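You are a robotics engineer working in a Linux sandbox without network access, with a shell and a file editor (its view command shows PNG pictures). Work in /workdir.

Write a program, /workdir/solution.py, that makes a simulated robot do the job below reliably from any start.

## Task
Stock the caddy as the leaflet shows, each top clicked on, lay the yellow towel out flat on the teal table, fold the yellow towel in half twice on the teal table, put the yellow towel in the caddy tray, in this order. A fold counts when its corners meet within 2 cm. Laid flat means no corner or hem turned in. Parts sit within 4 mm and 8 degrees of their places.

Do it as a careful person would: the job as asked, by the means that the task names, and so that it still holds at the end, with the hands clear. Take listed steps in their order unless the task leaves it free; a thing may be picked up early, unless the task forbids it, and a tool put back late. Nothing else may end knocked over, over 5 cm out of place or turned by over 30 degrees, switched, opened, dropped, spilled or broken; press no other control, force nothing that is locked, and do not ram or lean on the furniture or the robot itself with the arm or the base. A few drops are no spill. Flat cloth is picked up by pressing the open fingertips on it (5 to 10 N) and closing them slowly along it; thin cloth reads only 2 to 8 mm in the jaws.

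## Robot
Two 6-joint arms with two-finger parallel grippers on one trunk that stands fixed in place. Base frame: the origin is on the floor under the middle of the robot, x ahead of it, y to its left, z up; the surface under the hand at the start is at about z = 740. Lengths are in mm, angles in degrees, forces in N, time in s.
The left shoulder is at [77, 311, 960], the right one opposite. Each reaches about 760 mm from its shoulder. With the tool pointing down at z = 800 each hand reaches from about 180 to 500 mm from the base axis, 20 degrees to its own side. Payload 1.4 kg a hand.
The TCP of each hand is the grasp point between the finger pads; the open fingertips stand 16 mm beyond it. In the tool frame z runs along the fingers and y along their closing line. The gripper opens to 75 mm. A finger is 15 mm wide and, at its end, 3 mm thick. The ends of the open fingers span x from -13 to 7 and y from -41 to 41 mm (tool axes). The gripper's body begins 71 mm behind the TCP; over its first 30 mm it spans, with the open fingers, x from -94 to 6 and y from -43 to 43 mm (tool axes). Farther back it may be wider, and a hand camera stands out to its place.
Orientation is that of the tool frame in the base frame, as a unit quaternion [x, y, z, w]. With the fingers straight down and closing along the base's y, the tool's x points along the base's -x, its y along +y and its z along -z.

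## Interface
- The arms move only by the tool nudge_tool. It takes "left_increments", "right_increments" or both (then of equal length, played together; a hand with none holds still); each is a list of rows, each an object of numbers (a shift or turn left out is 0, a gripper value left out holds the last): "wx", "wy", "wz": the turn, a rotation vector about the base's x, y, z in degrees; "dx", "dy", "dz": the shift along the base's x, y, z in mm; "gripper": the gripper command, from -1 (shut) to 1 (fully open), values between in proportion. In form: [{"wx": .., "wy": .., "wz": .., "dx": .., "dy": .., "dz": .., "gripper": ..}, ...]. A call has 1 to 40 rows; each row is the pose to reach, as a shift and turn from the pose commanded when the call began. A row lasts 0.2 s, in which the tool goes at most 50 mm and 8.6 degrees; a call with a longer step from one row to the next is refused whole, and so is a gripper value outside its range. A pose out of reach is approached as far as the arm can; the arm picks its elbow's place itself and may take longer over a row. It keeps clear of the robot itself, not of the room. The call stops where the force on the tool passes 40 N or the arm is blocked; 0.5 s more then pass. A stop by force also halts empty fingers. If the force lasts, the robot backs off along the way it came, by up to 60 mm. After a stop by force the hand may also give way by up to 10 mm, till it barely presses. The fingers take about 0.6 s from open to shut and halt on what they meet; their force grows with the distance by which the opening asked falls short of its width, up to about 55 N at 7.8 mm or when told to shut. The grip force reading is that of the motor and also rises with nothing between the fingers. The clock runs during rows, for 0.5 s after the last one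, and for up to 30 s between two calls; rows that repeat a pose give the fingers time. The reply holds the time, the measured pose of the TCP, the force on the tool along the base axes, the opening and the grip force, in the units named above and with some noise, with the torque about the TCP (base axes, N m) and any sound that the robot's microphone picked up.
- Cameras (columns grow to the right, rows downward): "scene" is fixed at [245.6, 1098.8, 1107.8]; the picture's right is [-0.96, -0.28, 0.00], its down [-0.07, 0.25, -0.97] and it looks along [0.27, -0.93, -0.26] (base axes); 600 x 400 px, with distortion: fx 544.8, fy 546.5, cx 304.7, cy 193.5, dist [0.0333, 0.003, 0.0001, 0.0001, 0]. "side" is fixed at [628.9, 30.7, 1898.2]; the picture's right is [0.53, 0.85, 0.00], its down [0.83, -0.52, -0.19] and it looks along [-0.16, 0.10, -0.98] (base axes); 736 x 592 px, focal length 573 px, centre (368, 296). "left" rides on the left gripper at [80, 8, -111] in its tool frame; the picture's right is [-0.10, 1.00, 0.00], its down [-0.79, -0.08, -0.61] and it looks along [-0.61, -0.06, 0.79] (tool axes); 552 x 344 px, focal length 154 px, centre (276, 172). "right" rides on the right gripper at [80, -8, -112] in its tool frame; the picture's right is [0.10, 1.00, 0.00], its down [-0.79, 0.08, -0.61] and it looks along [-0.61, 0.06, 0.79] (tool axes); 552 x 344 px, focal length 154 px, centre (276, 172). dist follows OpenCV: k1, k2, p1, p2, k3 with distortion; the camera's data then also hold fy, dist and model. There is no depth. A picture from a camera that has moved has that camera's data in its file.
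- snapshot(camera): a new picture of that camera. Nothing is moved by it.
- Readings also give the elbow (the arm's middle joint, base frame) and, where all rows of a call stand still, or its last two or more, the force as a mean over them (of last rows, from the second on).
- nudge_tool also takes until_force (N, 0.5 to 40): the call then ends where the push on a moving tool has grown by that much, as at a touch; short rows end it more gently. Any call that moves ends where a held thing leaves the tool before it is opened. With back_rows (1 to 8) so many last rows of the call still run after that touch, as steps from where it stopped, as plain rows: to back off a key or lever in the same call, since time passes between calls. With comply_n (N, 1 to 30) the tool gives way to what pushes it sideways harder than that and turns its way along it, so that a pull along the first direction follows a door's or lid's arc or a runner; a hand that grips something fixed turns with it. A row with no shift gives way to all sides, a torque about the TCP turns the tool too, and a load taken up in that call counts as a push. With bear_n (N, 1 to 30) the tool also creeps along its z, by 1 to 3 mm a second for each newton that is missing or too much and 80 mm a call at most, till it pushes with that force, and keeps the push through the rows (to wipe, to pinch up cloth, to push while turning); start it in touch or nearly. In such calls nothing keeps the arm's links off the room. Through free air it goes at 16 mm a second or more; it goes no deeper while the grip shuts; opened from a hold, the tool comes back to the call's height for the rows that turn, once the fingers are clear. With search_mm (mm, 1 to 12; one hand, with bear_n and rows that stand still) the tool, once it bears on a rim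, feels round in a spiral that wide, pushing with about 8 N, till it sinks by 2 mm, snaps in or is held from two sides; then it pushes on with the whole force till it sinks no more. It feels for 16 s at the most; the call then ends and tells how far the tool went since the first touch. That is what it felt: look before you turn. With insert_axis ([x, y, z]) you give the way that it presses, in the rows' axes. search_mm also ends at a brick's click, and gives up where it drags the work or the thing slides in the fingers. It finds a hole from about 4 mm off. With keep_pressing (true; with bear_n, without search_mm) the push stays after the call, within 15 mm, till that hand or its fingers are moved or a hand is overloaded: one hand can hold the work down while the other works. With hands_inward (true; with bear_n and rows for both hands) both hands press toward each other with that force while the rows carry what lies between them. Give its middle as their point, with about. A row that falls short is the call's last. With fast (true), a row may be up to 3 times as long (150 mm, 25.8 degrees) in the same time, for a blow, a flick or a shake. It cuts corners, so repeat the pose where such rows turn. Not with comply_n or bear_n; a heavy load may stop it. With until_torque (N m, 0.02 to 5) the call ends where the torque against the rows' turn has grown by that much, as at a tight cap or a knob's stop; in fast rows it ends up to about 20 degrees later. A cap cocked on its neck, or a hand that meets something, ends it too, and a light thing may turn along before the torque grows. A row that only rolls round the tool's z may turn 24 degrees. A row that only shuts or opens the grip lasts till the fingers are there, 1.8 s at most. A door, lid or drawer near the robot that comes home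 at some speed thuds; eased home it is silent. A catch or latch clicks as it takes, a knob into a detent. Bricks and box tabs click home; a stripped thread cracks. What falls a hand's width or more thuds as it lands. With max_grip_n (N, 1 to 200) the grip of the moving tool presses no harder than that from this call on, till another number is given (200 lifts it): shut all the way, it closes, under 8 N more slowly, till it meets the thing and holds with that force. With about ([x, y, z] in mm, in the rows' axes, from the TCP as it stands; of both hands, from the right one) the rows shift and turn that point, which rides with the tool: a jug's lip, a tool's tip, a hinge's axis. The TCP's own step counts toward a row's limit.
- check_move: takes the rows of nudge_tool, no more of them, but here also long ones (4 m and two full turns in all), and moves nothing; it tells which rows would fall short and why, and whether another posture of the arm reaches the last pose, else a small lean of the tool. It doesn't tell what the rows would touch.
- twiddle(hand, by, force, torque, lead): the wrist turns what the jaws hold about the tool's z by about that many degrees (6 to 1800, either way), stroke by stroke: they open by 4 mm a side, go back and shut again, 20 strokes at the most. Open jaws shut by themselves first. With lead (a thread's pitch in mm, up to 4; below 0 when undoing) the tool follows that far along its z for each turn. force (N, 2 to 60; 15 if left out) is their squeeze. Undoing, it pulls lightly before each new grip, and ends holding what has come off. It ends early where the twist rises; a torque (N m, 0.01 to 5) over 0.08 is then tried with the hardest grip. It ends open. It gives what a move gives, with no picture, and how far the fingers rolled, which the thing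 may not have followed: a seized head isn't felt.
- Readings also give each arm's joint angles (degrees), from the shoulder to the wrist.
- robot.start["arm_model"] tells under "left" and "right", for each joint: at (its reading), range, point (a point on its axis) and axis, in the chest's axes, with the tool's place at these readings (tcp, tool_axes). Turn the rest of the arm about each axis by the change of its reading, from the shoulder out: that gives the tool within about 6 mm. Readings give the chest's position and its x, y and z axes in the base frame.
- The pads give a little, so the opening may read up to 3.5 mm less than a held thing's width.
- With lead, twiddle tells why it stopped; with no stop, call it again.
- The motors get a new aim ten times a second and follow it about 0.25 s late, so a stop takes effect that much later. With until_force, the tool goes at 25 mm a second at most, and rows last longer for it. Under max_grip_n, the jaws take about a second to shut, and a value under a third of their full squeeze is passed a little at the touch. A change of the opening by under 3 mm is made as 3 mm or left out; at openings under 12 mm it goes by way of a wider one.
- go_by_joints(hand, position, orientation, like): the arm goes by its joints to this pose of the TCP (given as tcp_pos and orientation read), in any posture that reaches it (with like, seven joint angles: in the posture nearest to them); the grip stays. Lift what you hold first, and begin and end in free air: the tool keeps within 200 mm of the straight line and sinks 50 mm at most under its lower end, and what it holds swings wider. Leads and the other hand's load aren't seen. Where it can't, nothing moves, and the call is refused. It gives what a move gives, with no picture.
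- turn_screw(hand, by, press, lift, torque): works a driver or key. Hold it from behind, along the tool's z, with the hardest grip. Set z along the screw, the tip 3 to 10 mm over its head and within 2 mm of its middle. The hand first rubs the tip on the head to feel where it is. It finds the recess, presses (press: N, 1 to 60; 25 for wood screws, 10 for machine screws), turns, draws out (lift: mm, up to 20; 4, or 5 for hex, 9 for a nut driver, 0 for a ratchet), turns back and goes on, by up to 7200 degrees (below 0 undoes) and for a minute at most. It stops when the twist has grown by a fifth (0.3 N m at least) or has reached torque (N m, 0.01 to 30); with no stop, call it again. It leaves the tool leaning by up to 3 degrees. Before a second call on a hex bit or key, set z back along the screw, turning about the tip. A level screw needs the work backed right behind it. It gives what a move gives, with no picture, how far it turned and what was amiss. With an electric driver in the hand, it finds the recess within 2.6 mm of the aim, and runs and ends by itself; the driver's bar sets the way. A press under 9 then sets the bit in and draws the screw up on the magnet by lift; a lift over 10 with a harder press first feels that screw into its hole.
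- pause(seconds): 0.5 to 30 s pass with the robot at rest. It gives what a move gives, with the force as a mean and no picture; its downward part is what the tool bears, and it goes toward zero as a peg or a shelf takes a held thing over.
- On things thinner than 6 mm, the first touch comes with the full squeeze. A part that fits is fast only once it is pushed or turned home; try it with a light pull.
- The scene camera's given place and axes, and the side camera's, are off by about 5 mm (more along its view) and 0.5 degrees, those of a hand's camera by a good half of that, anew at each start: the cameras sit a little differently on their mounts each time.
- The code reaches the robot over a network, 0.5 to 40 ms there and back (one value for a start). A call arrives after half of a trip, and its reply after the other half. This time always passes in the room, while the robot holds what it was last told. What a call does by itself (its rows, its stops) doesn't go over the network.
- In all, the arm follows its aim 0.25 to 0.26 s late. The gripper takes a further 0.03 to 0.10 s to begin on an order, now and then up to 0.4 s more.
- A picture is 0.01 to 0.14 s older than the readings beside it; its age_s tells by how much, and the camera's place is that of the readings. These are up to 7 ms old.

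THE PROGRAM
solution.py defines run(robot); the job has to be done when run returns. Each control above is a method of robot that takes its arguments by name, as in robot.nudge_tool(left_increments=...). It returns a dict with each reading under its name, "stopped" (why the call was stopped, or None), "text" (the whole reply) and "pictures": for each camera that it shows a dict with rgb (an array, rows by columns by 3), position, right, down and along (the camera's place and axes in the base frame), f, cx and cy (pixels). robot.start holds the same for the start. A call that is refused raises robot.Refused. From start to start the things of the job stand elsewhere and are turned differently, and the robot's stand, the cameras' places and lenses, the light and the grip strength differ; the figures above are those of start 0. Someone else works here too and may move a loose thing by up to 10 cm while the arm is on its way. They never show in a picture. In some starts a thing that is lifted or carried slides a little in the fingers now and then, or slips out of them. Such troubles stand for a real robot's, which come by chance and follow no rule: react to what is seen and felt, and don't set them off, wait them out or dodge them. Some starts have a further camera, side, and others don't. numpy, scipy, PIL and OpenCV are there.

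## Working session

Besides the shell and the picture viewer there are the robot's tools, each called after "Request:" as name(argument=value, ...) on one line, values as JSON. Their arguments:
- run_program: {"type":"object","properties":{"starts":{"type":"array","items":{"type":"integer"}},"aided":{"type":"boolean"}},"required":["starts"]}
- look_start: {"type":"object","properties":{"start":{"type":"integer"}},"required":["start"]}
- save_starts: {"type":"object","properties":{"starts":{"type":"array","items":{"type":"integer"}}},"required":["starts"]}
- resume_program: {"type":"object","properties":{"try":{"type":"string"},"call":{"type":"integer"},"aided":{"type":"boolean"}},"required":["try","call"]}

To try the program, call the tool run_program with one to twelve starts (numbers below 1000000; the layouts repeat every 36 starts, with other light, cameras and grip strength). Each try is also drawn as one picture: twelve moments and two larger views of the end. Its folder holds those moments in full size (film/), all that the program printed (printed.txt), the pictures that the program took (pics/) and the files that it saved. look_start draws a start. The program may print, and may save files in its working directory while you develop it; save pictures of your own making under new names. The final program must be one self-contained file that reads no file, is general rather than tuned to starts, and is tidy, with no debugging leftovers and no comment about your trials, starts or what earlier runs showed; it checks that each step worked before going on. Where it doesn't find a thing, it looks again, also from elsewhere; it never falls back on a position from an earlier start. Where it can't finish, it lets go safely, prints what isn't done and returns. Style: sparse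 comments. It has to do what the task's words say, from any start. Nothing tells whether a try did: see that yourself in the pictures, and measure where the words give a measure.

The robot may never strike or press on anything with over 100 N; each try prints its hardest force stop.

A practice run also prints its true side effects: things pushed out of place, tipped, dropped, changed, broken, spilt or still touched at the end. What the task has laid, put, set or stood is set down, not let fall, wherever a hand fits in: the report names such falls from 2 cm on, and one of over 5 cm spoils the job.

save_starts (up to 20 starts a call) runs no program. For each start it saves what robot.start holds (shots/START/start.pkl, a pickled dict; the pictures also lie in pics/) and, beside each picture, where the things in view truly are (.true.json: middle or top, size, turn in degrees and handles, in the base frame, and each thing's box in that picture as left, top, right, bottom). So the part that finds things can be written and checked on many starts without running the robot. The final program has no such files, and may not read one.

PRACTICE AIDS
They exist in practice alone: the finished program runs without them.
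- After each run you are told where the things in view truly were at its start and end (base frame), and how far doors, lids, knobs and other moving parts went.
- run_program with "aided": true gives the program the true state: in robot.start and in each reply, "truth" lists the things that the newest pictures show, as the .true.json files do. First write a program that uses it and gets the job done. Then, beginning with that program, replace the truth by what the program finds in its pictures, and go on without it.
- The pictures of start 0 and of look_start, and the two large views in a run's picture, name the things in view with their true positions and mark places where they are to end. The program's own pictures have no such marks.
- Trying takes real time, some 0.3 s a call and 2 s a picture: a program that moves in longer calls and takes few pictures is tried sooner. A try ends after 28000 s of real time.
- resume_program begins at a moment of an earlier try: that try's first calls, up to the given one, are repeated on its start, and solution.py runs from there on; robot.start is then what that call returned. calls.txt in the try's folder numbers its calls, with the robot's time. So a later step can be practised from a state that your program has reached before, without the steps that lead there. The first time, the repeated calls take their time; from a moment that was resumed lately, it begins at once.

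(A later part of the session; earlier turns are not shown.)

Request:
run_program(starts=[7,8,9,10,11,13,14,16,17,20,28,33], aided=true)

```text
start 7: the program ran to its end; ended at 441 s after 284 calls; force stops 0; side effects: none; picture: runs/027_start7/film.png
truly, at the start (base frame, mm): wax tin middle [394.0, 32.0, 760.0], turned -52.0 degrees; wax applicator middle [280.0, 151.0, 759.0], turned -41.0 degrees; polish bottle middle [549.0, 256.0, 789.0], turned -49.0 degrees; wax tin lid middle [450.0, 152.0, 746.0], turned -160.0 degrees; polish cap middle [611.0, 75.0, 750.0], turned -17.0 degrees; applicator grip middle [264.0, -33.0, 754.0], turned -142.0 degrees; yellow towel middle [475.0, -224.0, 761.0], its own corners [[482.0, -222.0, 743.0], [380.0, -344.0, 743.0], [544.0, -301.0, 782.0], [561.0, -113.0, 743.0]], 33% lying open; teal table top [541.0, 50.0, 740.0], turned -90.0 degrees; caddy tray top [370.0, 390.0, 748.0], turned -90.0 degrees; waxing caddy middle [370.0, 355.0, 755.0], turned -90.0 degrees
truly, at the end (base frame, mm): wax tin middle [299.0, 242.0, 768.0], turned -57.0 degrees; wax applicator middle [370.0, 243.0, 767.0], turned -2.0 degrees; polish bottle middle [442.0, 241.0, 797.0], turned -52.0 degrees; wax tin lid middle [299.0, 242.0, 784.0], turned -137.0 degrees; polish cap middle [442.0, 241.0, 842.0], turned -2.0 degrees; applicator grip middle [370.0, 243.0, 790.0], turned -93.0 degrees; yellow towel middle [363.0, 398.0, 764.0], its own corners [[271.0, 481.0, 751.0], [271.0, 457.0, 772.0], [287.0, 456.0, 767.0], [301.0, 441.0, 777.0]], 27% lying open; teal table top [541.0, 50.0, 740.0], turned -90.0 degrees; caddy tray top [370.0, 390.0, 748.0], turned -90.0 degrees; waxing caddy middle [370.0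, 355.0, 755.0], turned -90.0 degrees

start 8: the program ran to its end; ended at 669 s after 405 calls; force stops 0; side effects: none; picture: runs/027_start8/film.png
truly, at the start (base frame, mm): wax tin middle [455.0, 94.0, 760.0], turned 22.0 degrees; wax applicator middle [610.0, -48.0, 759.0], turned 108.0 degrees; polish bottle middle [539.0, -50.0, 789.0], turned -11.0 degrees; wax tin lid middle [643.0, 107.0, 746.0], turned 119.0 degrees; polish cap middle [296.0, 126.0, 750.0], turned -32.0 degrees; applicator grip middle [380.0, 73.0, 754.0], turned 77.0 degrees; yellow towel middle [407.0, -285.0, 760.0], its own corners [[408.0, -284.0, 743.0], [322.0, -419.0, 743.0], [527.0, -295.0, 746.0], [468.0, -142.0, 743.0]], 37% lying open; teal table top [591.0, 0.0, 740.0], turned -90.0 degrees; caddy tray top [420.0, 340.0, 748.0], turned -90.0 degrees; waxing caddy middle [420.0, 305.0, 755.0], turned -90.0 degrees
truly, at the end (base frame, mm): wax tin middle [348.0, 192.0, 768.0], turned 1.0 degrees; wax applicator middle [420.0, 192.0, 767.0], turned 170.0 degrees; polish bottle middle [492.0, 192.0, 797.0], turned 41.0 degrees; wax tin lid middle [348.0, 192.0, 784.0], turned 118.0 degrees; polish cap middle [492.0, 192.0, 842.0], turned 36.0 degrees; applicator grip middle [420.0, 192.0, 790.0], turned 97.0 degrees; yellow towel middle [415.0, 364.0, 763.0], its own corners [[320.0, 428.0, 759.0], [319.0, 442.0, 754.0], [354.0, 402.0, 767.0], [324.0, 417.0, 768.0]], 26% lying open; teal table top [591.0, 0.0, 740.0], turned -90.0 degrees; caddy tray top [420.0, 340.0, 748.0], turned -90.0 degrees; waxing caddy middle [420.0, 305.0, 755.0], turned -90.0 degrees

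start 9: the program ran to its end; ended at 553 s after 339 calls; force stops 0; side effects: none; picture: runs/027_start9/film.png
truly, at the start (base frame, mm): wax tin middle [401.0, 40.0, 760.0], turned 67.0 degrees; wax applicator middle [279.0, -28.0, 759.0], turned -112.0 degrees; polish bottle middle [552.0, -118.0, 789.0], turned 166.0 degrees; wax tin lid middle [545.0, 92.0, 746.0], turned 37.0 degrees; polish cap middle [470.0, 45.0, 750.0], turned 34.0 degrees; applicator grip middle [453.0, -30.0, 754.0], turned -165.0 degrees; yellow towel middle [455.0, -324.0, 760.0], its own corners [[453.0, -326.0, 743.0], [416.0, -478.0, 743.0], [571.0, -379.0, 752.0], [475.0, -164.0, 743.0]], 40% lying open; teal table top [541.0, -50.0, 740.0], turned -90.0 degrees; caddy tray top [370.0, 290.0, 748.0], turned -90.0 degrees; waxing caddy middle [370.0, 255.0, 755.0], turned -90.0 degrees
truly, at the end (base frame, mm): wax tin middle [298.0, 142.0, 768.0], turned 63.0 degrees; wax applicator middle [369.0, 141.0, 767.0], turned -83.0 degrees; polish bottle middle [443.0, 142.0, 797.0], turned -97.0 degrees; wax tin lid middle [298.0, 142.0, 784.0], turned 146.0 degrees; polish cap middle [443.0, 142.0, 842.0], turned 43.0 degrees; applicator grip middle [369.0, 141.0, 790.0], turned -152.0 degrees; yellow towel middle [384.0, 300.0, 763.0], its own corners [[439.0, 384.0, 767.0], [454.0, 389.0, 768.0], [469.0, 390.0, 751.0], [424.0, 355.0, 768.0]], 27% lying open; teal table top [541.0, -50.0, 740.0], turned -90.0 degrees; caddy tray top [370.0, 290.0, 748.0], turned -90.0 degrees; waxing caddy middle [370.0, 255.0, 755.0], turned -90.0 degrees; leaflet middle [697.0, 401.0, 873.0], turned -76.0 degrees

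start 10: the program ran to its end; ended at 428 s after 282 calls; force stops 0; side effects: none; picture: runs/027_start10/film.png
truly, at the start (base frame, mm): wax tin middle [585.0, 64.0, 760.0], turned -125.0 degrees; wax applicator middle [301.0, 67.0, 759.0], turned -175.0 degrees; polish bottle middle [492.0, 0.0, 789.0], turned 3.0 degrees; wax tin lid middle [478.0, 84.0, 746.0], turned 150.0 degrees; polish cap middle [597.0, 130.0, 750.0], turned -92.0 degrees; applicator grip middle [301.0, 159.0, 754.0], turned 158.0 degrees; yellow towel middle [469.0, -229.0, 761.0], its own corners [[468.0, -217.0, 743.0], [388.0, -346.0, 744.0], [532.0, -311.0, 770.0], [536.0, -61.0, 743.0]], 33% lying open; teal table top [541.0, 50.0, 740.0], turned -90.0 degrees; caddy tray top [370.0, 390.0, 748.0], turned -90.0 degrees; waxing caddy middle [370.0, 355.0, 755.0], turned -90.0 degrees
truly, at the end (base frame, mm): wax tin middle [298.0, 242.0, 768.0], turned -160.0 degrees; wax applicator middle [369.0, 241.0, 767.0], turned -143.0 degrees; polish bottle middle [443.0, 241.0, 797.0], turned 30.0 degrees; wax tin lid middle [298.0, 242.0, 784.0], turned 164.0 degrees; polish cap middle [443.0, 241.0, 842.0], turned -41.0 degrees; applicator grip middle [369.0, 241.0, 790.0], turned -166.0 degrees; yellow towel middle [390.0, 399.0, 765.0], its own corners [[426.0, 455.0, 773.0], [464.0, 492.0, 751.0], [460.0, 492.0, 757.0], [434.0, 480.0, 764.0]], 25% lying open; teal table top [541.0, 50.0, 740.0], turned -90.0 degrees; caddy tray top [370.0, 390.0, 748.0], turned -90.0 degrees; waxing caddy middle [370.0, 355.0, 755.0], turned -90.0 degrees

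start 11: the program ran to its end; ended at 441 s after 278 calls; force stops 0; side effects: none; picture: runs/027_start11/film.png
truly, at the start (base frame, mm): wax tin middle [380.0, 36.0, 760.0], turned -68.0 degrees; wax applicator middle [275.0, 54.0, 759.0], turned -156.0 degrees; polish bottle middle [531.0, 128.0, 789.0], turned -84.0 degrees; wax tin lid middle [272.0, -104.0, 746.0], turned 14.0 degrees; polish cap middle [586.0, 31.0, 750.0], turned 174.0 degrees; applicator grip middle [445.0, -50.0, 754.0], turned 1.0 degrees; yellow towel middle [365.0, -273.0, 759.0], its own corners [[356.0, -273.0, 742.0], [321.0, -438.0, 743.0], [492.0, -321.0, 743.0], [410.0, -124.0, 743.0]], 40% lying open; teal table top [541.0, 0.0, 740.0], turned -90.0 degrees; caddy tray top [370.0, 340.0, 748.0], turned -90.0 degrees; waxing caddy middle [370.0, 305.0, 755.0], turned -90.0 degrees
truly, at the end (base frame, mm): wax tin middle [298.0, 193.0, 768.0], turned -83.0 degrees; wax applicator middle [370.0, 192.0, 767.0], turned -110.0 degrees; polish bottle middle [443.0, 193.0, 797.0], turned -80.0 degrees; wax tin lid middle [298.0, 193.0, 784.0], turned 52.0 degrees; polish cap middle [443.0, 193.0, 842.0], turned -174.0 degrees; applicator grip middle [370.0, 192.0, 790.0], turned 25.0 degrees; yellow towel middle [369.0, 346.0, 767.0], its own corners [[447.0, 428.0, 759.0], [461.0, 432.0, 753.0], [417.0, 397.0, 769.0], [430.0, 428.0, 766.0]], 25% lying open; teal table top [541.0, 0.0, 740.0], turned -90.0 degrees; caddy tray top [370.0, 340.0, 748.0], turned -90.0 degrees; waxing caddy middle [370.0, 305.0, 755.0], turned -90.0 degrees; leaflet middle [675.0, 423.0, 873.0], turned -92.0 degrees

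start 13: the program ran to its end; ended at 111 s after 86 calls; force stops 0; side effects: none; picture: runs/027_start13/film.png
truly, at the start (base frame, mm): wax tin middle [335.0, -140.0, 760.0], turned -82.0 degrees; wax applicator middle [399.0, -56.0, 759.0], turned 151.0 degrees; polish bottle middle [533.0, 64.0, 789.0], turned 152.0 degrees; wax tin lid middle [230.0, -164.0, 746.0], turned -88.0 degrees; polish cap middle [348.0, 12.0, 750.0], turned -69.0 degrees; applicator grip middle [198.0, 9.0, 754.0], turned 105.0 degrees; yellow towel middle [349.0, -399.0, 760.0], its own corners [[350.0, -399.0, 742.0], [284.0, -537.0, 743.0], [421.0, -486.0, 743.0], [407.0, -257.0, 743.0]], 35% lying open; teal table top [491.0, -100.0, 740.0], turned -90.0 degrees; caddy tray top [320.0, 240.0, 748.0], turned -90.0 degrees; waxing caddy middle [320.0, 205.0, 755.0], turned -90.0 degrees; leaflet middle [606.0, 338.0, 873.0], turned -83.0 degrees
truly, at the end (base frame, mm): wax tin middle [335.0, -140.0, 760.0], turned -82.0 degrees; wax applicator middle [320.0, 93.0, 767.0], turned 173.0 degrees; polish bottle middle [391.0, 92.0, 797.0], turned 146.0 degrees; wax tin lid middle [230.0, -164.0, 746.0], turned -88.0 degrees; polish cap middle [391.0, 92.0, 842.0], turned -59.0 degrees; applicator grip middle [198.0, 9.0, 754.0], turned 105.0 degrees; yellow towel middle [349.0, -399.0, 760.0], its own corners [[350.0, -399.0, 742.0], [284.0, -537.0, 743.0], [421.0, -486.0, 743.0], [407.0, -257.0, 743.0]], 35% lying open; teal table top [491.0, -100.0, 740.0], turned -90.0 degrees; caddy tray top [320.0, 240.0, 748.0], turned -90.0 degrees; waxing caddy middle [320.0, 205.0, 755.0], turned -90.0 degrees; leaflet middle [606.0, 338.0, 873.0],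 turned -83.0 degrees
Not done: stock the caddy; lay the towel flat, fold it twice and put it in the tray (the grip is out of reach).

start 14: the program ran to its end; ended at 481 s after 298 calls; force stops 0; side effects: none; picture: runs/027_start14/film.png
truly, at the start (base frame, mm): wax tin middle [657.0, 16.0, 760.0], turned 4.0 degrees; wax applicator middle [348.0, 75.0, 759.0], turned -174.0 degrees; polish bottle middle [510.0, 46.0, 789.0], turned -69.0 degrees; wax tin lid middle [615.0, 143.0, 746.0], turned -102.0 degrees; polish cap middle [429.0, 13.0, 750.0], turned 84.0 degrees; applicator grip middle [411.0, -99.0, 754.0], turned -123.0 degrees; yellow towel middle [429.0, -271.0, 761.0], its own corners [[432.0, -257.0, 743.0], [319.0, -378.0, 754.0], [476.0, -350.0, 765.0], [493.0, -146.0, 743.0]], 31% lying open; teal table top [591.0, 0.0, 740.0], turned -90.0 degrees; caddy tray top [420.0, 340.0, 748.0], turned -90.0 degrees; waxing caddy middle [420.0, 305.0, 755.0], turned -90.0 degrees
truly, at the end (base frame, mm): wax tin middle [348.0, 193.0, 768.0], turned 4.0 degrees; wax applicator middle [420.0, 193.0, 767.0], turned -139.0 degrees; polish bottle middle [492.0, 191.0, 797.0], turned -53.0 degrees; wax tin lid middle [348.0, 193.0, 784.0], turned 177.0 degrees; polish cap middle [492.0, 191.0, 842.0], turned 108.0 degrees; applicator grip middle [420.0, 193.0, 790.0], turned -91.0 degrees; yellow towel middle [444.0, 337.0, 762.0], its own corners [[344.0, 419.0, 757.0], [336.0, 427.0, 751.0], [622.0, 321.0, 743.0], [349.0, 403.0, 784.0]], 34% lying open; teal table top [591.0, 0.0, 740.0], turned -90.0 degrees; caddy tray top [420.0, 340.0, 748.0], turned -90.0 degrees; waxing caddy middle [420.0, 305.0, 755.0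], turned -90.0 degrees

start 16: the program ran to its end; ended at 657 s after 400 calls; force stops 0; side effects: none; picture: runs/027_start16/film.png
truly, at the start (base frame, mm): wax tin middle [250.0, -3.0, 760.0], turned -15.0 degrees; wax applicator middle [536.0, 22.0, 759.0], turned 10.0 degrees; polish bottle middle [507.0, -91.0, 789.0], turned -9.0 degrees; wax tin lid middle [386.0, -23.0, 746.0], turned -75.0 degrees; polish cap middle [291.0, -226.0, 750.0], turned 19.0 degrees; applicator grip middle [233.0, -165.0, 754.0], turned 144.0 degrees; yellow towel middle [318.0, -357.0, 762.0], its own corners [[331.0, -357.0, 743.0], [188.0, -435.0, 747.0], [326.0, -441.0, 777.0], [425.0, -268.0, 743.0]], 31% lying open; teal table top [491.0, -50.0, 740.0], turned -90.0 degrees; caddy tray top [320.0, 290.0, 748.0], turned -90.0 degrees; waxing caddy middle [320.0, 255.0, 755.0], turned -90.0 degrees
truly, at the end (base frame, mm): wax tin middle [248.0, 142.0, 768.0], turned -28.0 degrees; wax applicator middle [320.0, 143.0, 767.0], turned -11.0 degrees; polish bottle middle [392.0, 143.0, 797.0], turned 41.0 degrees; wax tin lid middle [248.0, 142.0, 784.0], turned -118.0 degrees; polish cap middle [392.0, 143.0, 842.0], turned 59.0 degrees; applicator grip middle [320.0, 143.0, 790.0], turned 84.0 degrees; yellow towel middle [415.0, -131.0, 744.0], its own corners [[304.0, -289.0, 743.0], [571.0, -298.0, 743.0], [575.0, 29.0, 744.0], [302.0, 35.0, 743.0]], 91% lying open; teal table top [491.0, -50.0, 740.0], turned -90.0 degrees; caddy tray top [320.0, 290.0, 748.0], turned -90.0 degrees; waxing caddy middle [320.0, 255.0, 755.0], turned -90.0 degrees; leaflet middle [604.0, 335.0, 873.0], turned -95.0 degrees
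Not done: lay the towel flat, fold it twice and put it in the tray (the towel would not come out right).

start 17: the program ran to its end; ended at 172 s after 96 calls; force stops 0; side effects: none; picture: runs/027_start17/film.png
truly, at the start (base frame, mm): wax tin middle [321.0, -7.0, 760.0], turned 62.0 degrees; wax applicator middle [527.0, -142.0, 759.0], turned -179.0 degrees; polish bottle middle [463.0, -85.0, 789.0], turned -95.0 degrees; wax tin lid middle [341.0, -89.0, 746.0], turned 93.0 degrees; polish cap middle [565.0, 11.0, 750.0], turned 103.0 degrees; applicator grip middle [290.0, -168.0, 754.0], turned -130.0 degrees; yellow towel middle [395.0, -421.0, 761.0], its own corners [[405.0, -428.0, 743.0], [266.0, -507.0, 754.0], [412.0, -507.0, 771.0], [499.0, -327.0, 743.0]], 31% lying open; teal table top [541.0, -100.0, 740.0], turned -90.0 degrees; caddy tray top [370.0, 240.0, 748.0], turned -90.0 degrees; waxing caddy middle [370.0, 205.0, 755.0], turned -90.0 degrees
truly, at the end (base frame, mm): wax tin middle [321.0, -7.0, 760.0], turned 62.0 degrees; wax applicator middle [527.0, -142.0, 759.0], turned -179.0 degrees; polish bottle middle [443.0, 91.0, 797.0], turned -80.0 degrees; wax tin lid middle [341.0, -89.0, 746.0], turned 93.0 degrees; polish cap middle [258.0, -60.0, 750.0], turned 131.0 degrees; applicator grip middle [290.0, -168.0, 754.0], turned -130.0 degrees; yellow towel middle [395.0, -421.0, 761.0], its own corners [[405.0, -428.0, 743.0], [266.0, -507.0, 754.0], [412.0, -507.0, 771.0], [499.0, -327.0, 743.0]], 31% lying open; teal table top [541.0, -100.0, 740.0], turned -90.0 degrees; caddy tray top [370.0, 240.0, 748.0], turned -90.0 degrees; waxing caddy middle [370.0, 205.0, 755.0], turned -90.0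 degrees
Not done: stock the caddy; lay the towel flat, fold it twice and put it in the tray (the cap is not in its place).

start 20: the program ran to its end; ended at 302 s after 235 calls; force stops 0; side effects: none; picture: runs/027_start20/film.png
truly, at the start (base frame, mm): wax tin middle [328.0, 26.0, 760.0], turned 177.0 degrees; wax applicator middle [302.0, 205.0, 759.0], turned 66.0 degrees; polish bottle middle [553.0, 176.0, 789.0], turned 121.0 degrees; wax tin lid middle [537.0, 57.0, 746.0], turned 73.0 degrees; polish cap middle [436.0, 199.0, 750.0], turned -67.0 degrees; applicator grip middle [382.0, 94.0, 754.0], turned -108.0 degrees; yellow towel middle [371.0, -170.0, 762.0], its own corners [[376.0, -167.0, 743.0], [265.0, -285.0, 747.0], [395.0, -251.0, 784.0], [464.0, -53.0, 743.0]], 31% lying open; teal table top [491.0, 100.0, 740.0], turned -90.0 degrees; caddy tray top [320.0, 440.0, 748.0], turned -90.0 degrees; waxing caddy middle [320.0, 405.0, 755.0], turned -90.0 degrees; leaflet middle [610.0, 482.0, 873.0], turned -100.0 degrees
truly, at the end (base frame, mm): wax tin middle [247.0, 293.0, 768.0], turned 146.0 degrees; wax applicator middle [319.0, 292.0, 767.0], turned 117.0 degrees; polish bottle middle [392.0, 291.0, 797.0], turned 134.0 degrees; wax tin lid middle [359.0, 82.0, 746.0], turned 65.0 degrees; polish cap middle [392.0, 291.0, 842.0], turned -53.0 degrees; applicator grip middle [319.0, 292.0, 790.0], turned -138.0 degrees; yellow towel middle [371.0, -170.0, 762.0], its own corners [[376.0, -167.0, 743.0], [265.0, -285.0, 747.0], [395.0, -251.0, 784.0], [464.0, -53.0, 743.0]], 31% lying open; teal table top [491.0, 100.0, 740.0], turned -90.0 degrees; caddy tray top [320.0, 440.0, 748.0], turned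 -90.0 degrees; waxing caddy middle [320.0, 405.0, 755.0], turned -90.0 degrees; leaflet middle [610.0, 482.0, 873.0], turned -100.0 degrees
Not done: stock the caddy; lay the towel flat, fold it twice and put it in the tray (the lid is not in its place).

start 28: the program ran to its end; ended at 520 s after 316 calls; force stops 0; side effects: none; picture: runs/027_start28/film.png
truly, at the start (base frame, mm): wax tin middle [520.0, 41.0, 760.0], turned -135.0 degrees; wax applicator middle [696.0, 160.0, 759.0], turned 65.0 degrees; polish bottle middle [519.0, 116.0, 789.0], turned -3.0 degrees; wax tin lid middle [645.0, 68.0, 746.0], turned 35.0 degrees; polish cap middle [353.0, 130.0, 750.0], turned -150.0 degrees; applicator grip middle [417.0, 77.0, 754.0], turned -79.0 degrees; yellow towel middle [548.0, -212.0, 762.0], its own corners [[556.0, -207.0, 743.0], [444.0, -322.0, 751.0], [592.0, -291.0, 788.0], [632.0, -101.0, 743.0]], 30% lying open; teal table top [641.0, 50.0, 740.0], turned -90.0 degrees; caddy tray top [470.0, 390.0, 748.0], turned -90.0 degrees; waxing caddy middle [470.0, 355.0, 755.0], turned -90.0 degrees
truly, at the end (base frame, mm): wax tin middle [398.0, 243.0, 768.0], turned -107.0 degrees; wax applicator middle [469.0, 242.0, 767.0], turned 55.0 degrees; polish bottle middle [541.0, 243.0, 797.0], turned 12.0 degrees; wax tin lid middle [398.0, 243.0, 784.0], turned 47.0 degrees; polish cap middle [541.0, 243.0, 842.0], turned -126.0 degrees; applicator grip middle [469.0, 242.0, 790.0], turned -55.0 degrees; yellow towel middle [495.0, 378.0, 764.0], its own corners [[670.0, 335.0, 747.0], [396.0, 468.0, 751.0], [401.0, 475.0, 753.0], [409.0, 448.0, 785.0]], 33% lying open; teal table top [641.0, 50.0, 740.0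], turned -90.0 degrees; caddy tray top [470.0, 390.0, 748.0], turned -90.0 degrees; waxing caddy middle [470.0, 355.0, 755.0], turned -90.0 degrees

start 33: the program ran to its end; ended at 541 s after 328 calls; force stops 0; side effects: none; picture: runs/027_start33/film.png
truly, at the start (base frame, mm): wax tin middle [313.0, -196.0, 760.0], turned -124.0 degrees; wax applicator middle [382.0, 8.0, 759.0], turned 13.0 degrees; polish bottle middle [637.0, -39.0, 789.0], turned 74.0 degrees; wax tin lid middle [530.0, -22.0, 746.0], turned 145.0 degrees; polish cap middle [412.0, -78.0, 750.0], turned 92.0 degrees; applicator grip middle [581.0, -192.0, 754.0], turned 132.0 degrees; yellow towel middle [387.0, -390.0, 764.0], its own corners [[395.0, -380.0, 743.0], [287.0, -489.0, 743.0], [416.0, -470.0, 776.0], [474.0, -279.0, 743.0]], 28% lying open; teal table top [591.0, -100.0, 740.0], turned -90.0 degrees; caddy tray top [420.0, 240.0, 748.0], turned -90.0 degrees; waxing caddy middle [420.0, 205.0, 755.0], turned -90.0 degrees
truly, at the end (base frame, mm): wax tin middle [348.0, 92.0, 768.0], turned -97.0 degrees; wax applicator middle [420.0, 91.0, 767.0], turned 56.0 degrees; polish bottle middle [491.0, 92.0, 797.0], turned 127.0 degrees; wax tin lid middle [348.0, 92.0, 784.0], turned 100.0 degrees; polish cap middle [491.0, 92.0, 842.0], turned 113.0 degrees; applicator grip middle [420.0, 91.0, 790.0], turned -162.0 degrees; yellow towel middle [436.0, 255.0, 766.0], its own corners [[354.0, 183.0, 772.0], [348.0, 161.0, 761.0], [349.0, 164.0, 751.0], [498.0, 312.0, 768.0]], 25% lying open; teal table top [591.0, -100.0, 740.0], turned -90.0 degrees; caddy tray top [420.0, 240.0, 748.0], turned -90.0 degrees; waxing caddy middle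 [420.0, 205.0, 755.0], turned -90.0 degrees
```

```bash
cd /workdir; ls; wc -l src/*.py; ls runs | tail -15; cat brief.py
```

```text
__pycache__
brief.py
build.py
cache
calib.pkl
common.py
crops.py
dev.py
dump.py
e1.py
e2.py
e3.py
ed.py
ff.py
geo.py
kin.py
last.sh
layout.txt
mock.py
off.py
pics
pics.py
plot.py
rp.py
runs
rv.py
samples.py
sheet.py
sheet2.py
shots
solution.py
src
src_v008
src_v011
src_v013
src_v026
start0
surveys.py
t1.py
t10.py
t11.py
t12.py
t13.py
t14.py
t15.py
t16.py
t17.py
t18.py
t19.py
t2.py
t20.py
t21.py
t22.py
t23.py
t24.py
t25.py
t26.py
t27.py
t28.py
t29.py
t3.py
t30.py
t31.py
t32.py
t33.py
t34.py
t35.py
t36.py
t37.py
t38.py
t39.py
t4.py
t40.py
t41.py
t42.py
t43.py
t44.py
t45.py
t46.py
t47.py
t48.py
t49.py
t5.py
t50.py
t51.py
t52.py
t6.py
t7.py
t8.py
t9.py
tail_fold.py
tail_pinch.py
tail_ring.py
tail_stow.py
tail_survey.py
tail_x.py
tv.py
v
vis0.py
   214 src/a_base.py
   238 src/b_view.py
   280 src/c_scene.py
   224 src/d_parts.py
   210 src/e_motion.py
   200 src/f_look.py
   286 src/g_stock.py
   137 src/h_shape.py
   277 src/i_towel.py
   355 src/j_fold.py
    15 src/y_main.py
   131 src/z_dev.py
  2567 total
026_start4
026_start5
026_start6
027_start10
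027_start11
027_start13
027_start14
027_start16
027_start17
027_start20
027_start28
027_start33
027_start7
027_start8
027_start9
import sys,re,glob
pat=re.compile(sys.argv[1]); W=int(sys.argv[2])
for d in sys.argv[3:]:
    lo=0;hi=10**9
    if ':' in d:
        d,r=d.split(':'); lo,hi=[int(x) if x else v for x,v in zip(r.split('-'),(0,10**9))]
    for run in sorted(glob.glob('runs/'+d),key=lambda s:(s.split('_')[0],int(s.split('start')[1]))):
        print('==',run[5:]); prev=None
        for l in open(run+'/notes.txt'):
            m=re.match(r'\[(\d+) \d+s \d+r\] (.*)',l)
            if not m: 
                if 'Error' in l or 'File' in l: print('   ',l.strip()[:W])
                continue
            n,t=int(m[1]),m[2]
            if not(lo<=n<=hi) or not pat.match(t): continue
            t=re.sub(r'array|np\.float64','',t); t=re.sub(r'\s+',' ',t).replace('[ ','[').replace('., ',' ').replace('.])',']').replace("'",'').replace('([','[')
            if t[:5]=='short' and prev=='short': continue
            prev=t[:5]
            print(n,t[:W])
```

```bash
cd /workdir; cat src/g_stock.py
```

```text
class Stocker:
    """Puts the bottle, the applicator and the tin into their wells, and clicks each one's top on."""

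    PAIRS = (("bottle", "cap"), ("applicator", "grip"), ("tin", "lid"))
    OVERLAP = {"cap": 13.5, "grip": 10.0, "lid": 10.0}
    HOVER = 15.0
    SHIFTS = [(0, 0), (0, 0)] + [1.8 * heading(angle) for angle in (0, 180, 90, 270)]

    def __init__(self, cell):
        self.cell, self.scene, self.rig = cell, cell.scene, cell.rig

    def run(self):
        for base, top in self.PAIRS:
            self.install(base, None)
            self.install(top, base)

    def goal(self, name, base):
        """Where the part's foot ends, and the height at which it meets the rim."""
        if base is None:
            well = self.scene.caddy.well(name)
            return at_height(well, Caddy.FLOOR + 3), well[2] + 1
        under = self.scene.parts[base]
        rim = under.origin[2] + under.kind.height
        return np.r_[under.xy, rim - self.OVERLAP[name]], rim

    def install(self, name, base):
        for _ in range(8):
            checkpoint(self, name)  #dev
            part = self.scene.parts.get(name) or self.cell.seek(name)
            plan = self.plan_direct(part, base)
            if plan is None:
                self.relay(part)
                continue
            arm, picking, placing = plan
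            if self.pick(arm, part, picking) and self.seat(arm, name, base, placing):
                return
        raise Failure("the %s is not in its place" % name)

    def best_yaw(self, arm, kind, foot, tilt, opening, but, force=0.0):
        """The cheapest attitude with that tilt in which the arm can hold such a part there, and its cost."""
        obstacles, radial, options = self.scene.obstacles(*but), arm.radial(foot), []
        for turned in range(-90, 91, 15):
            R = attitude(radial + turned, tilt)
            p = foot + kind.grasp(R)
            room, hidden = clearance([(p, R)], opening, obstacles), max(165 - (p + R @ arm.model.mount)[0], 0)
            if room > 2.5:
                options.append((abs(turned) / 9 + 3 * max(12 - room, 0) ** 1.3 + hidden, turned, p, R))
        best = (np.inf, None)
        for cost, _, p, R in sorted(options, key=lambda option: option[:2]):
            if cost >= best[0]:
                break
            if force and clearance([arm.model.command(p, R, -force * UP)], opening, [Trunk], table=False) < 12:
                continue
            bend = min(arm.model.bend(p, R), arm.model.bend(p + 45 * UP, R) + 6)
            cost += 0.5 * max(52 - bend, 0)
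            if bend > 20 and cost < best[0]:
                best = (cost, R)
        return best

    @staticmethod
    def gape(kind):
        return min(2 * kind.radius + 22, OPEN)

    def plan_direct(self, part, base):
        arm, foot, plans = self.cell.left, self.goal(part.name, base)[0], []
        for tilt in (0, 10, 20, 28):
            first, picking = self.best_yaw(arm, part.kind, part.origin, tilt, self.gape(part.kind), [part])
            if picking is not None:
                second, placing = self.best_yaw(arm, part.kind, foot, tilt, 2 * part.kind.radius + 9,
                                                [part, self.scene.parts.get(base)], 26 if base else 5)
                plans.append((first + second + 0.25 * tilt, picking, placing))
        cost, picking, placing = min(plans, key=lambda plan: plan[0], default=(np.inf, None, None))
        note("direct", part.name, [round(plan[0], 1) for plan in plans])  #dev
        return (arm, picking, placing) if cost < np.inf else None

    def free_spots(self, part):
        """Places on the table with room round them that the left hand reaches nearly upright, the best first."""
        grid = Grid((self.cell.near_edge() + 55, -140), (560, 420), 15)
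        room = np.min([thing.gap(grid.points(0)) for thing in self.scene.obstacles(part)], axis=0) - part.kind.radius
        reach = norm(grid.xy - self.cell.left.model.base[:2], axis=2)
        cost = 2 * np.maximum(60 - room, 0) + np.maximum(reach - 430, 0) + 0.15 * norm(grid.xy - part.xy, axis=2)
        cost[(room < 22) | (reach < 240) | (reach > 540) | (norm(grid.xy - part.xy, axis=2) < 40)] = np.inf
        spots = []
        while len(spots) < 8 and cost.min() < np.inf:
            spots.append(grid.best(-cost)[0])
            cost[norm(grid.xy - spots[-1], axis=2) < 45] = np.inf
        return spots

    def relay(self, part):
        """Sets a part that is awkward to reach down on a better spot."""
        plans, spots = [], self.free_spots(part)
        for arm in self.cell.arms:
            for tilt in (0, 15, 25, 32, 38, 43, 48, 53, 58):
                first, picking = self.best_yaw(arm, part.kind, part.origin, tilt, self.gape(part.kind), [part])
                for rank, xy in enumerate(spots if picking is not None else ()):
                    second, placing = self.best_yaw(arm, part.kind, at_height(xy, 0), tilt, self.gape(part.kind), [part])
                    if placing is not None:
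                        plans.append((first + second + 0.4 * tilt + 2 * rank, arm, picking, placing, xy))
                        break
        if not plans:
            raise Failure("the %s is out of reach" % part.name)
        _, arm, picking, placing, xy = min(plans, key=lambda plan: plan[0])
        note("relay", part.name, arm.side, part.xy, xy, np.degrees(np.arccos(-picking[2, 2])))  #dev
        if self.pick(arm, part, picking):
            self.set_down(arm, xy, placing)

    def still_there(self, arm, part):
        """Looks at the part; where it has been moved, finds it again."""
        view = arm.snap()
        self.scene.register(view)
        fresh = Part(part.name, part.xy)
        matched = fresh.refine([view])
        note("look", part.name, matched, fresh.xy - part.xy, self.cell.truth(part.name, fresh.origin, view))  #dev
        if matched > 0.45 and norm(fresh.xy - part.xy) < 4:
            self.cell.take_in(arm, view)
            return view, fresh
        del self.scene.parts[part.name]
        self.cell.take_in(arm, view)
        self.scene.parts[part.name] = part
        if not self.cell.spot(part.name, [view], self.cell.table_grid(part.xy)):
            self.cell.seek(part.name)
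        return None, None

    def pick(self, arm, part, R):
        kind, opening = part.kind, self.gape(part.kind)
        above = max(45, kind.height - kind.tips + 12)
        p = part.origin + kind.grasp(R)
        hover = arm.within_reach(p + above * UP, R, bend=14)
        if hover is None or self.cell.go(arm, hover, R, opening) or not self.still_there(arm, part)[0]:
            return False
        p = part.origin + kind.grasp(R)
        arm.trust_readings()
        stopped = arm.move(Step(p + 25 * UP, R, pace=25), Step(p + 5 * UP, R, pace=12))
        view, fresh = (None, None) if stopped else self.still_there(arm, part)
        if view is None:
            arm.move(Step(hover, R))
            return False
        p = arm.pose()[0] + fresh.origin + kind.grasp(R) - view.tool()[0]
        arm.trust_readings()
        arm.move(Step(p, R, 2 * kind.radius + 8, rows=2), rest=0)
        arm.settle(p, R, 1.5, 1)
        arm.move(Step(p, R, 2 * kind.radius - 4, rows=3), Step(p, R, 0.0), rest=2)
        note("shut", part.name, arm.width, arm.pose()[0] - p)  #dev
        if not -6 < arm.width - 2 * kind.radius < 3:
            arm.move(Step(p, R, OPEN, rows=3), Step(hover, R, pace=25))
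            return False
        view = arm.snap()
        self.scene.register(view)
        matched = fresh.refine([view])
        arm.held = Held(fresh, view)
        note("held", matched, arm.held.origin, self.cell.truth(part.name, fresh.origin, view))  #dev
        del self.scene.parts[part.name]
        arm.move(Step(p + 15 * UP, R, pace=10), rest=0)
        return self.keeps(arm)

    def keeps(self, arm):
        """Whether the part is still in the jaws; if not, finds it again."""
        held = arm.held
        if -6 < arm.width - 2 * held.kind.radius < 3:
            return True
        note("LOST", held.name, arm.width)  #dev
        p, R = arm.pose()
        arm.held, self.scene.parts[held.name] = None, Part(held.name, p)
        arm.move(Step(p + 30 * UP, R, OPEN, rows=3))
        self.cell.seek(held.name)
        return False

    def carry(self, arm, foot, R, but=()):
        for _ in range(3):
            stopped = self.cell.go(arm, foot - R @ arm.held.origin, R, but=but)
            if not self.keeps(arm):
                return False
            if not stopped:
                return True
        raise Failure("the %s hand is blocked" % arm.side)

    def release(self, arm, p, R):
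        kind, arm.held = arm.held.kind, None
        arm.move(Step(p, R, rows=2), Step(p, R, 2 * kind.radius - 2, rows=1), Step(p, R, 2 * kind.radius + 9, rows=4),
                 Step(p, R), Step(p + (kind.height - kind.tips + 10) * UP, R, pace=12), rest=0)

    def set_down(self, arm, xy, R):
        name = arm.held.name
        if not self.carry(arm, at_height(xy, self.HOVER + 5), R):
            return
        view = arm.snap()
        arm.held.follow(view)
        p, R = self.aim(arm, view, at_height(xy, 0))[:2]
        arm.trust_readings()
        arm.move(Step(p + 6 * UP, R, pace=6), Step(p - 4 * UP, R, pace=3))
        note("set down", arm.pose()[0] - p)  #dev
        arm.trust_readings()
        self.release(arm, arm.pose()[0] + 2 * UP, R)
        self.scene.parts[name] = Part(name, xy)

    def put_aside(self, arm):
        """Stands the held part on the table, to take a new hold of it."""
        held = arm.held
        tool = arm.pose()
        part, tilt = Part(held.name, held.pose(tool)[0]), np.degrees(np.arccos(-tool[1][2, 2]))
        for xy in self.free_spots(part):
            R = self.best_yaw(arm, held.kind, at_height(xy, 0), tilt, self.gape(held.kind), [])[1]
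            if R is not None:
                return self.set_down(arm, xy, R)
        raise Failure("there is no room to put the %s down" % held.name)

    def aim(self, arm, view, foot):
        """The tool's pose that stands the held part upright on that spot, and how far it is off to the side."""
        (p, R), seen = arm.pose(), view.tool()
        origin, axes = arm.held.pose(seen)
        note("aim", (foot - origin), self.cell.truth(arm.held.name, origin, view, True))  #dev
        swing = turn(np.cross(axes[:, 2], UP))
        return p + foot - seen[0] - swing @ (origin - seen[0]), swing @ R, norm((foot - origin)[:2])

    def line_up(self, arm, name, base, R, shift, arrived):
        """Lowers the held part by stages to just over its seat. Returns the tool's pose at the seat, and its depth."""
        gaps, checked = [10, 7, 5, 4], arrived
        while True:
            foot, rim = self.goal(name, base)
            if not arrived and not self.carry(arm, np.r_[foot[:2], rim + self.HOVER], R, [self.scene.parts.get(base)]):
                return None
            view = self.cell.look(arm)
            if not checked and not self.cell.check_caddy(arm, view):
                checked = True
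                continue
            if not arm.held.follow(view):
                return self.put_aside(arm)
            foot, rim = self.goal(name, base)
            p, R, off = self.aim(arm, view, foot + np.r_[shift, 0])
            if not gaps or (len(gaps) < 3 and off < 1):
                return p, R, rim - foot[2]
            arrived = checked = True
            arm.trust_readings()
            arm.move(Step(p + (rim - foot[2] + gaps.pop(0)) * UP, R, pace=5))
            if not self.keeps(arm):
                return None

    def press(self, arm, p, R):
        """Pushes harder and harder till the top snaps on."""
        for force in range(6, 31, 4):
            if "snap" in self.rig.heard or arm.move(Step(p, R, force=-force * UP, rows=3)):
                break
            note("push", force, arm.pose()[0] - p, arm.force, self.rig.heard)  #dev
        arm.move(Step(p, R, rows=3), rest=0)
        return "snap" in self.rig.heard

    def seat(self, arm, name, base, R):
        for attempt, shift in enumerate(self.SHIFTS):
            lined = self.line_up(arm, name, base, R, shift, attempt > 0)
            if lined is None:
                return False
            (p, R, depth), self.rig.heard = lined, ""
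            arm.trust_readings()
            arm.move(Step(p - UP, R, pace=2.5))
            note("peck", shift, arm.pose()[0] - p, "depth", depth, arm.force)  #dev
            if not self.keeps(arm):
                return False
            if arm.pose()[0][2] > p[2] + depth - 4 and attempt >= (name != "grip"):
                self.rig.call("nudge_tool", left_increments=[{}] * 3, bear_n=10, search_mm=3, insert_axis=[0, 0, -1])
                arm.trust_readings()
                note("search", arm.pose()[0] - p, arm.force, self.rig.heard, self.rig.readings["text"].splitlines()[-3:])  #dev
            at = arm.pose()[0]
            if at[2] < p[2] + depth - 4 and (base is None or self.press(arm, at, R)):
                self.release(arm, at, R)
                return self.confirm(arm, name, base)
            arm.move(Step(p + (depth + self.HOVER + 3) * UP, R, pace=6))
        self.put_aside(arm)
        return False

    def confirm(self, arm, name, base):
        """Looks whether the part sits in its place."""
        foot, (p, R) = self.goal(name, base)[0], arm.pose()
        height = foot[2] - TABLE if base else Caddy.FLOOR
        arm.move(Step(p + 15 * UP, R, 65))
        self.scene.caddy.filled.add(name)
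        view, part = self.cell.look(arm), Part(name, foot, height)
        matched, off = part.refine([view], (3, 2, 2)), part.xy - foot[:2]
        note("placed", name, matched, off, self.cell.truth(name, part.origin, view))  #dev
        if base is None and (matched < 0.3 or norm(off) > 4):
            if self.cell.spot(name, [view], self.cell.table_grid(foot[:2])):
                self.scene.caddy.filled.discard(name)
                return False
        self.scene.parts[name] = Part(name, foot[:2] + off * min(0.6, 0.8 / (norm(off) + 1e-6)), height)
        return True
```

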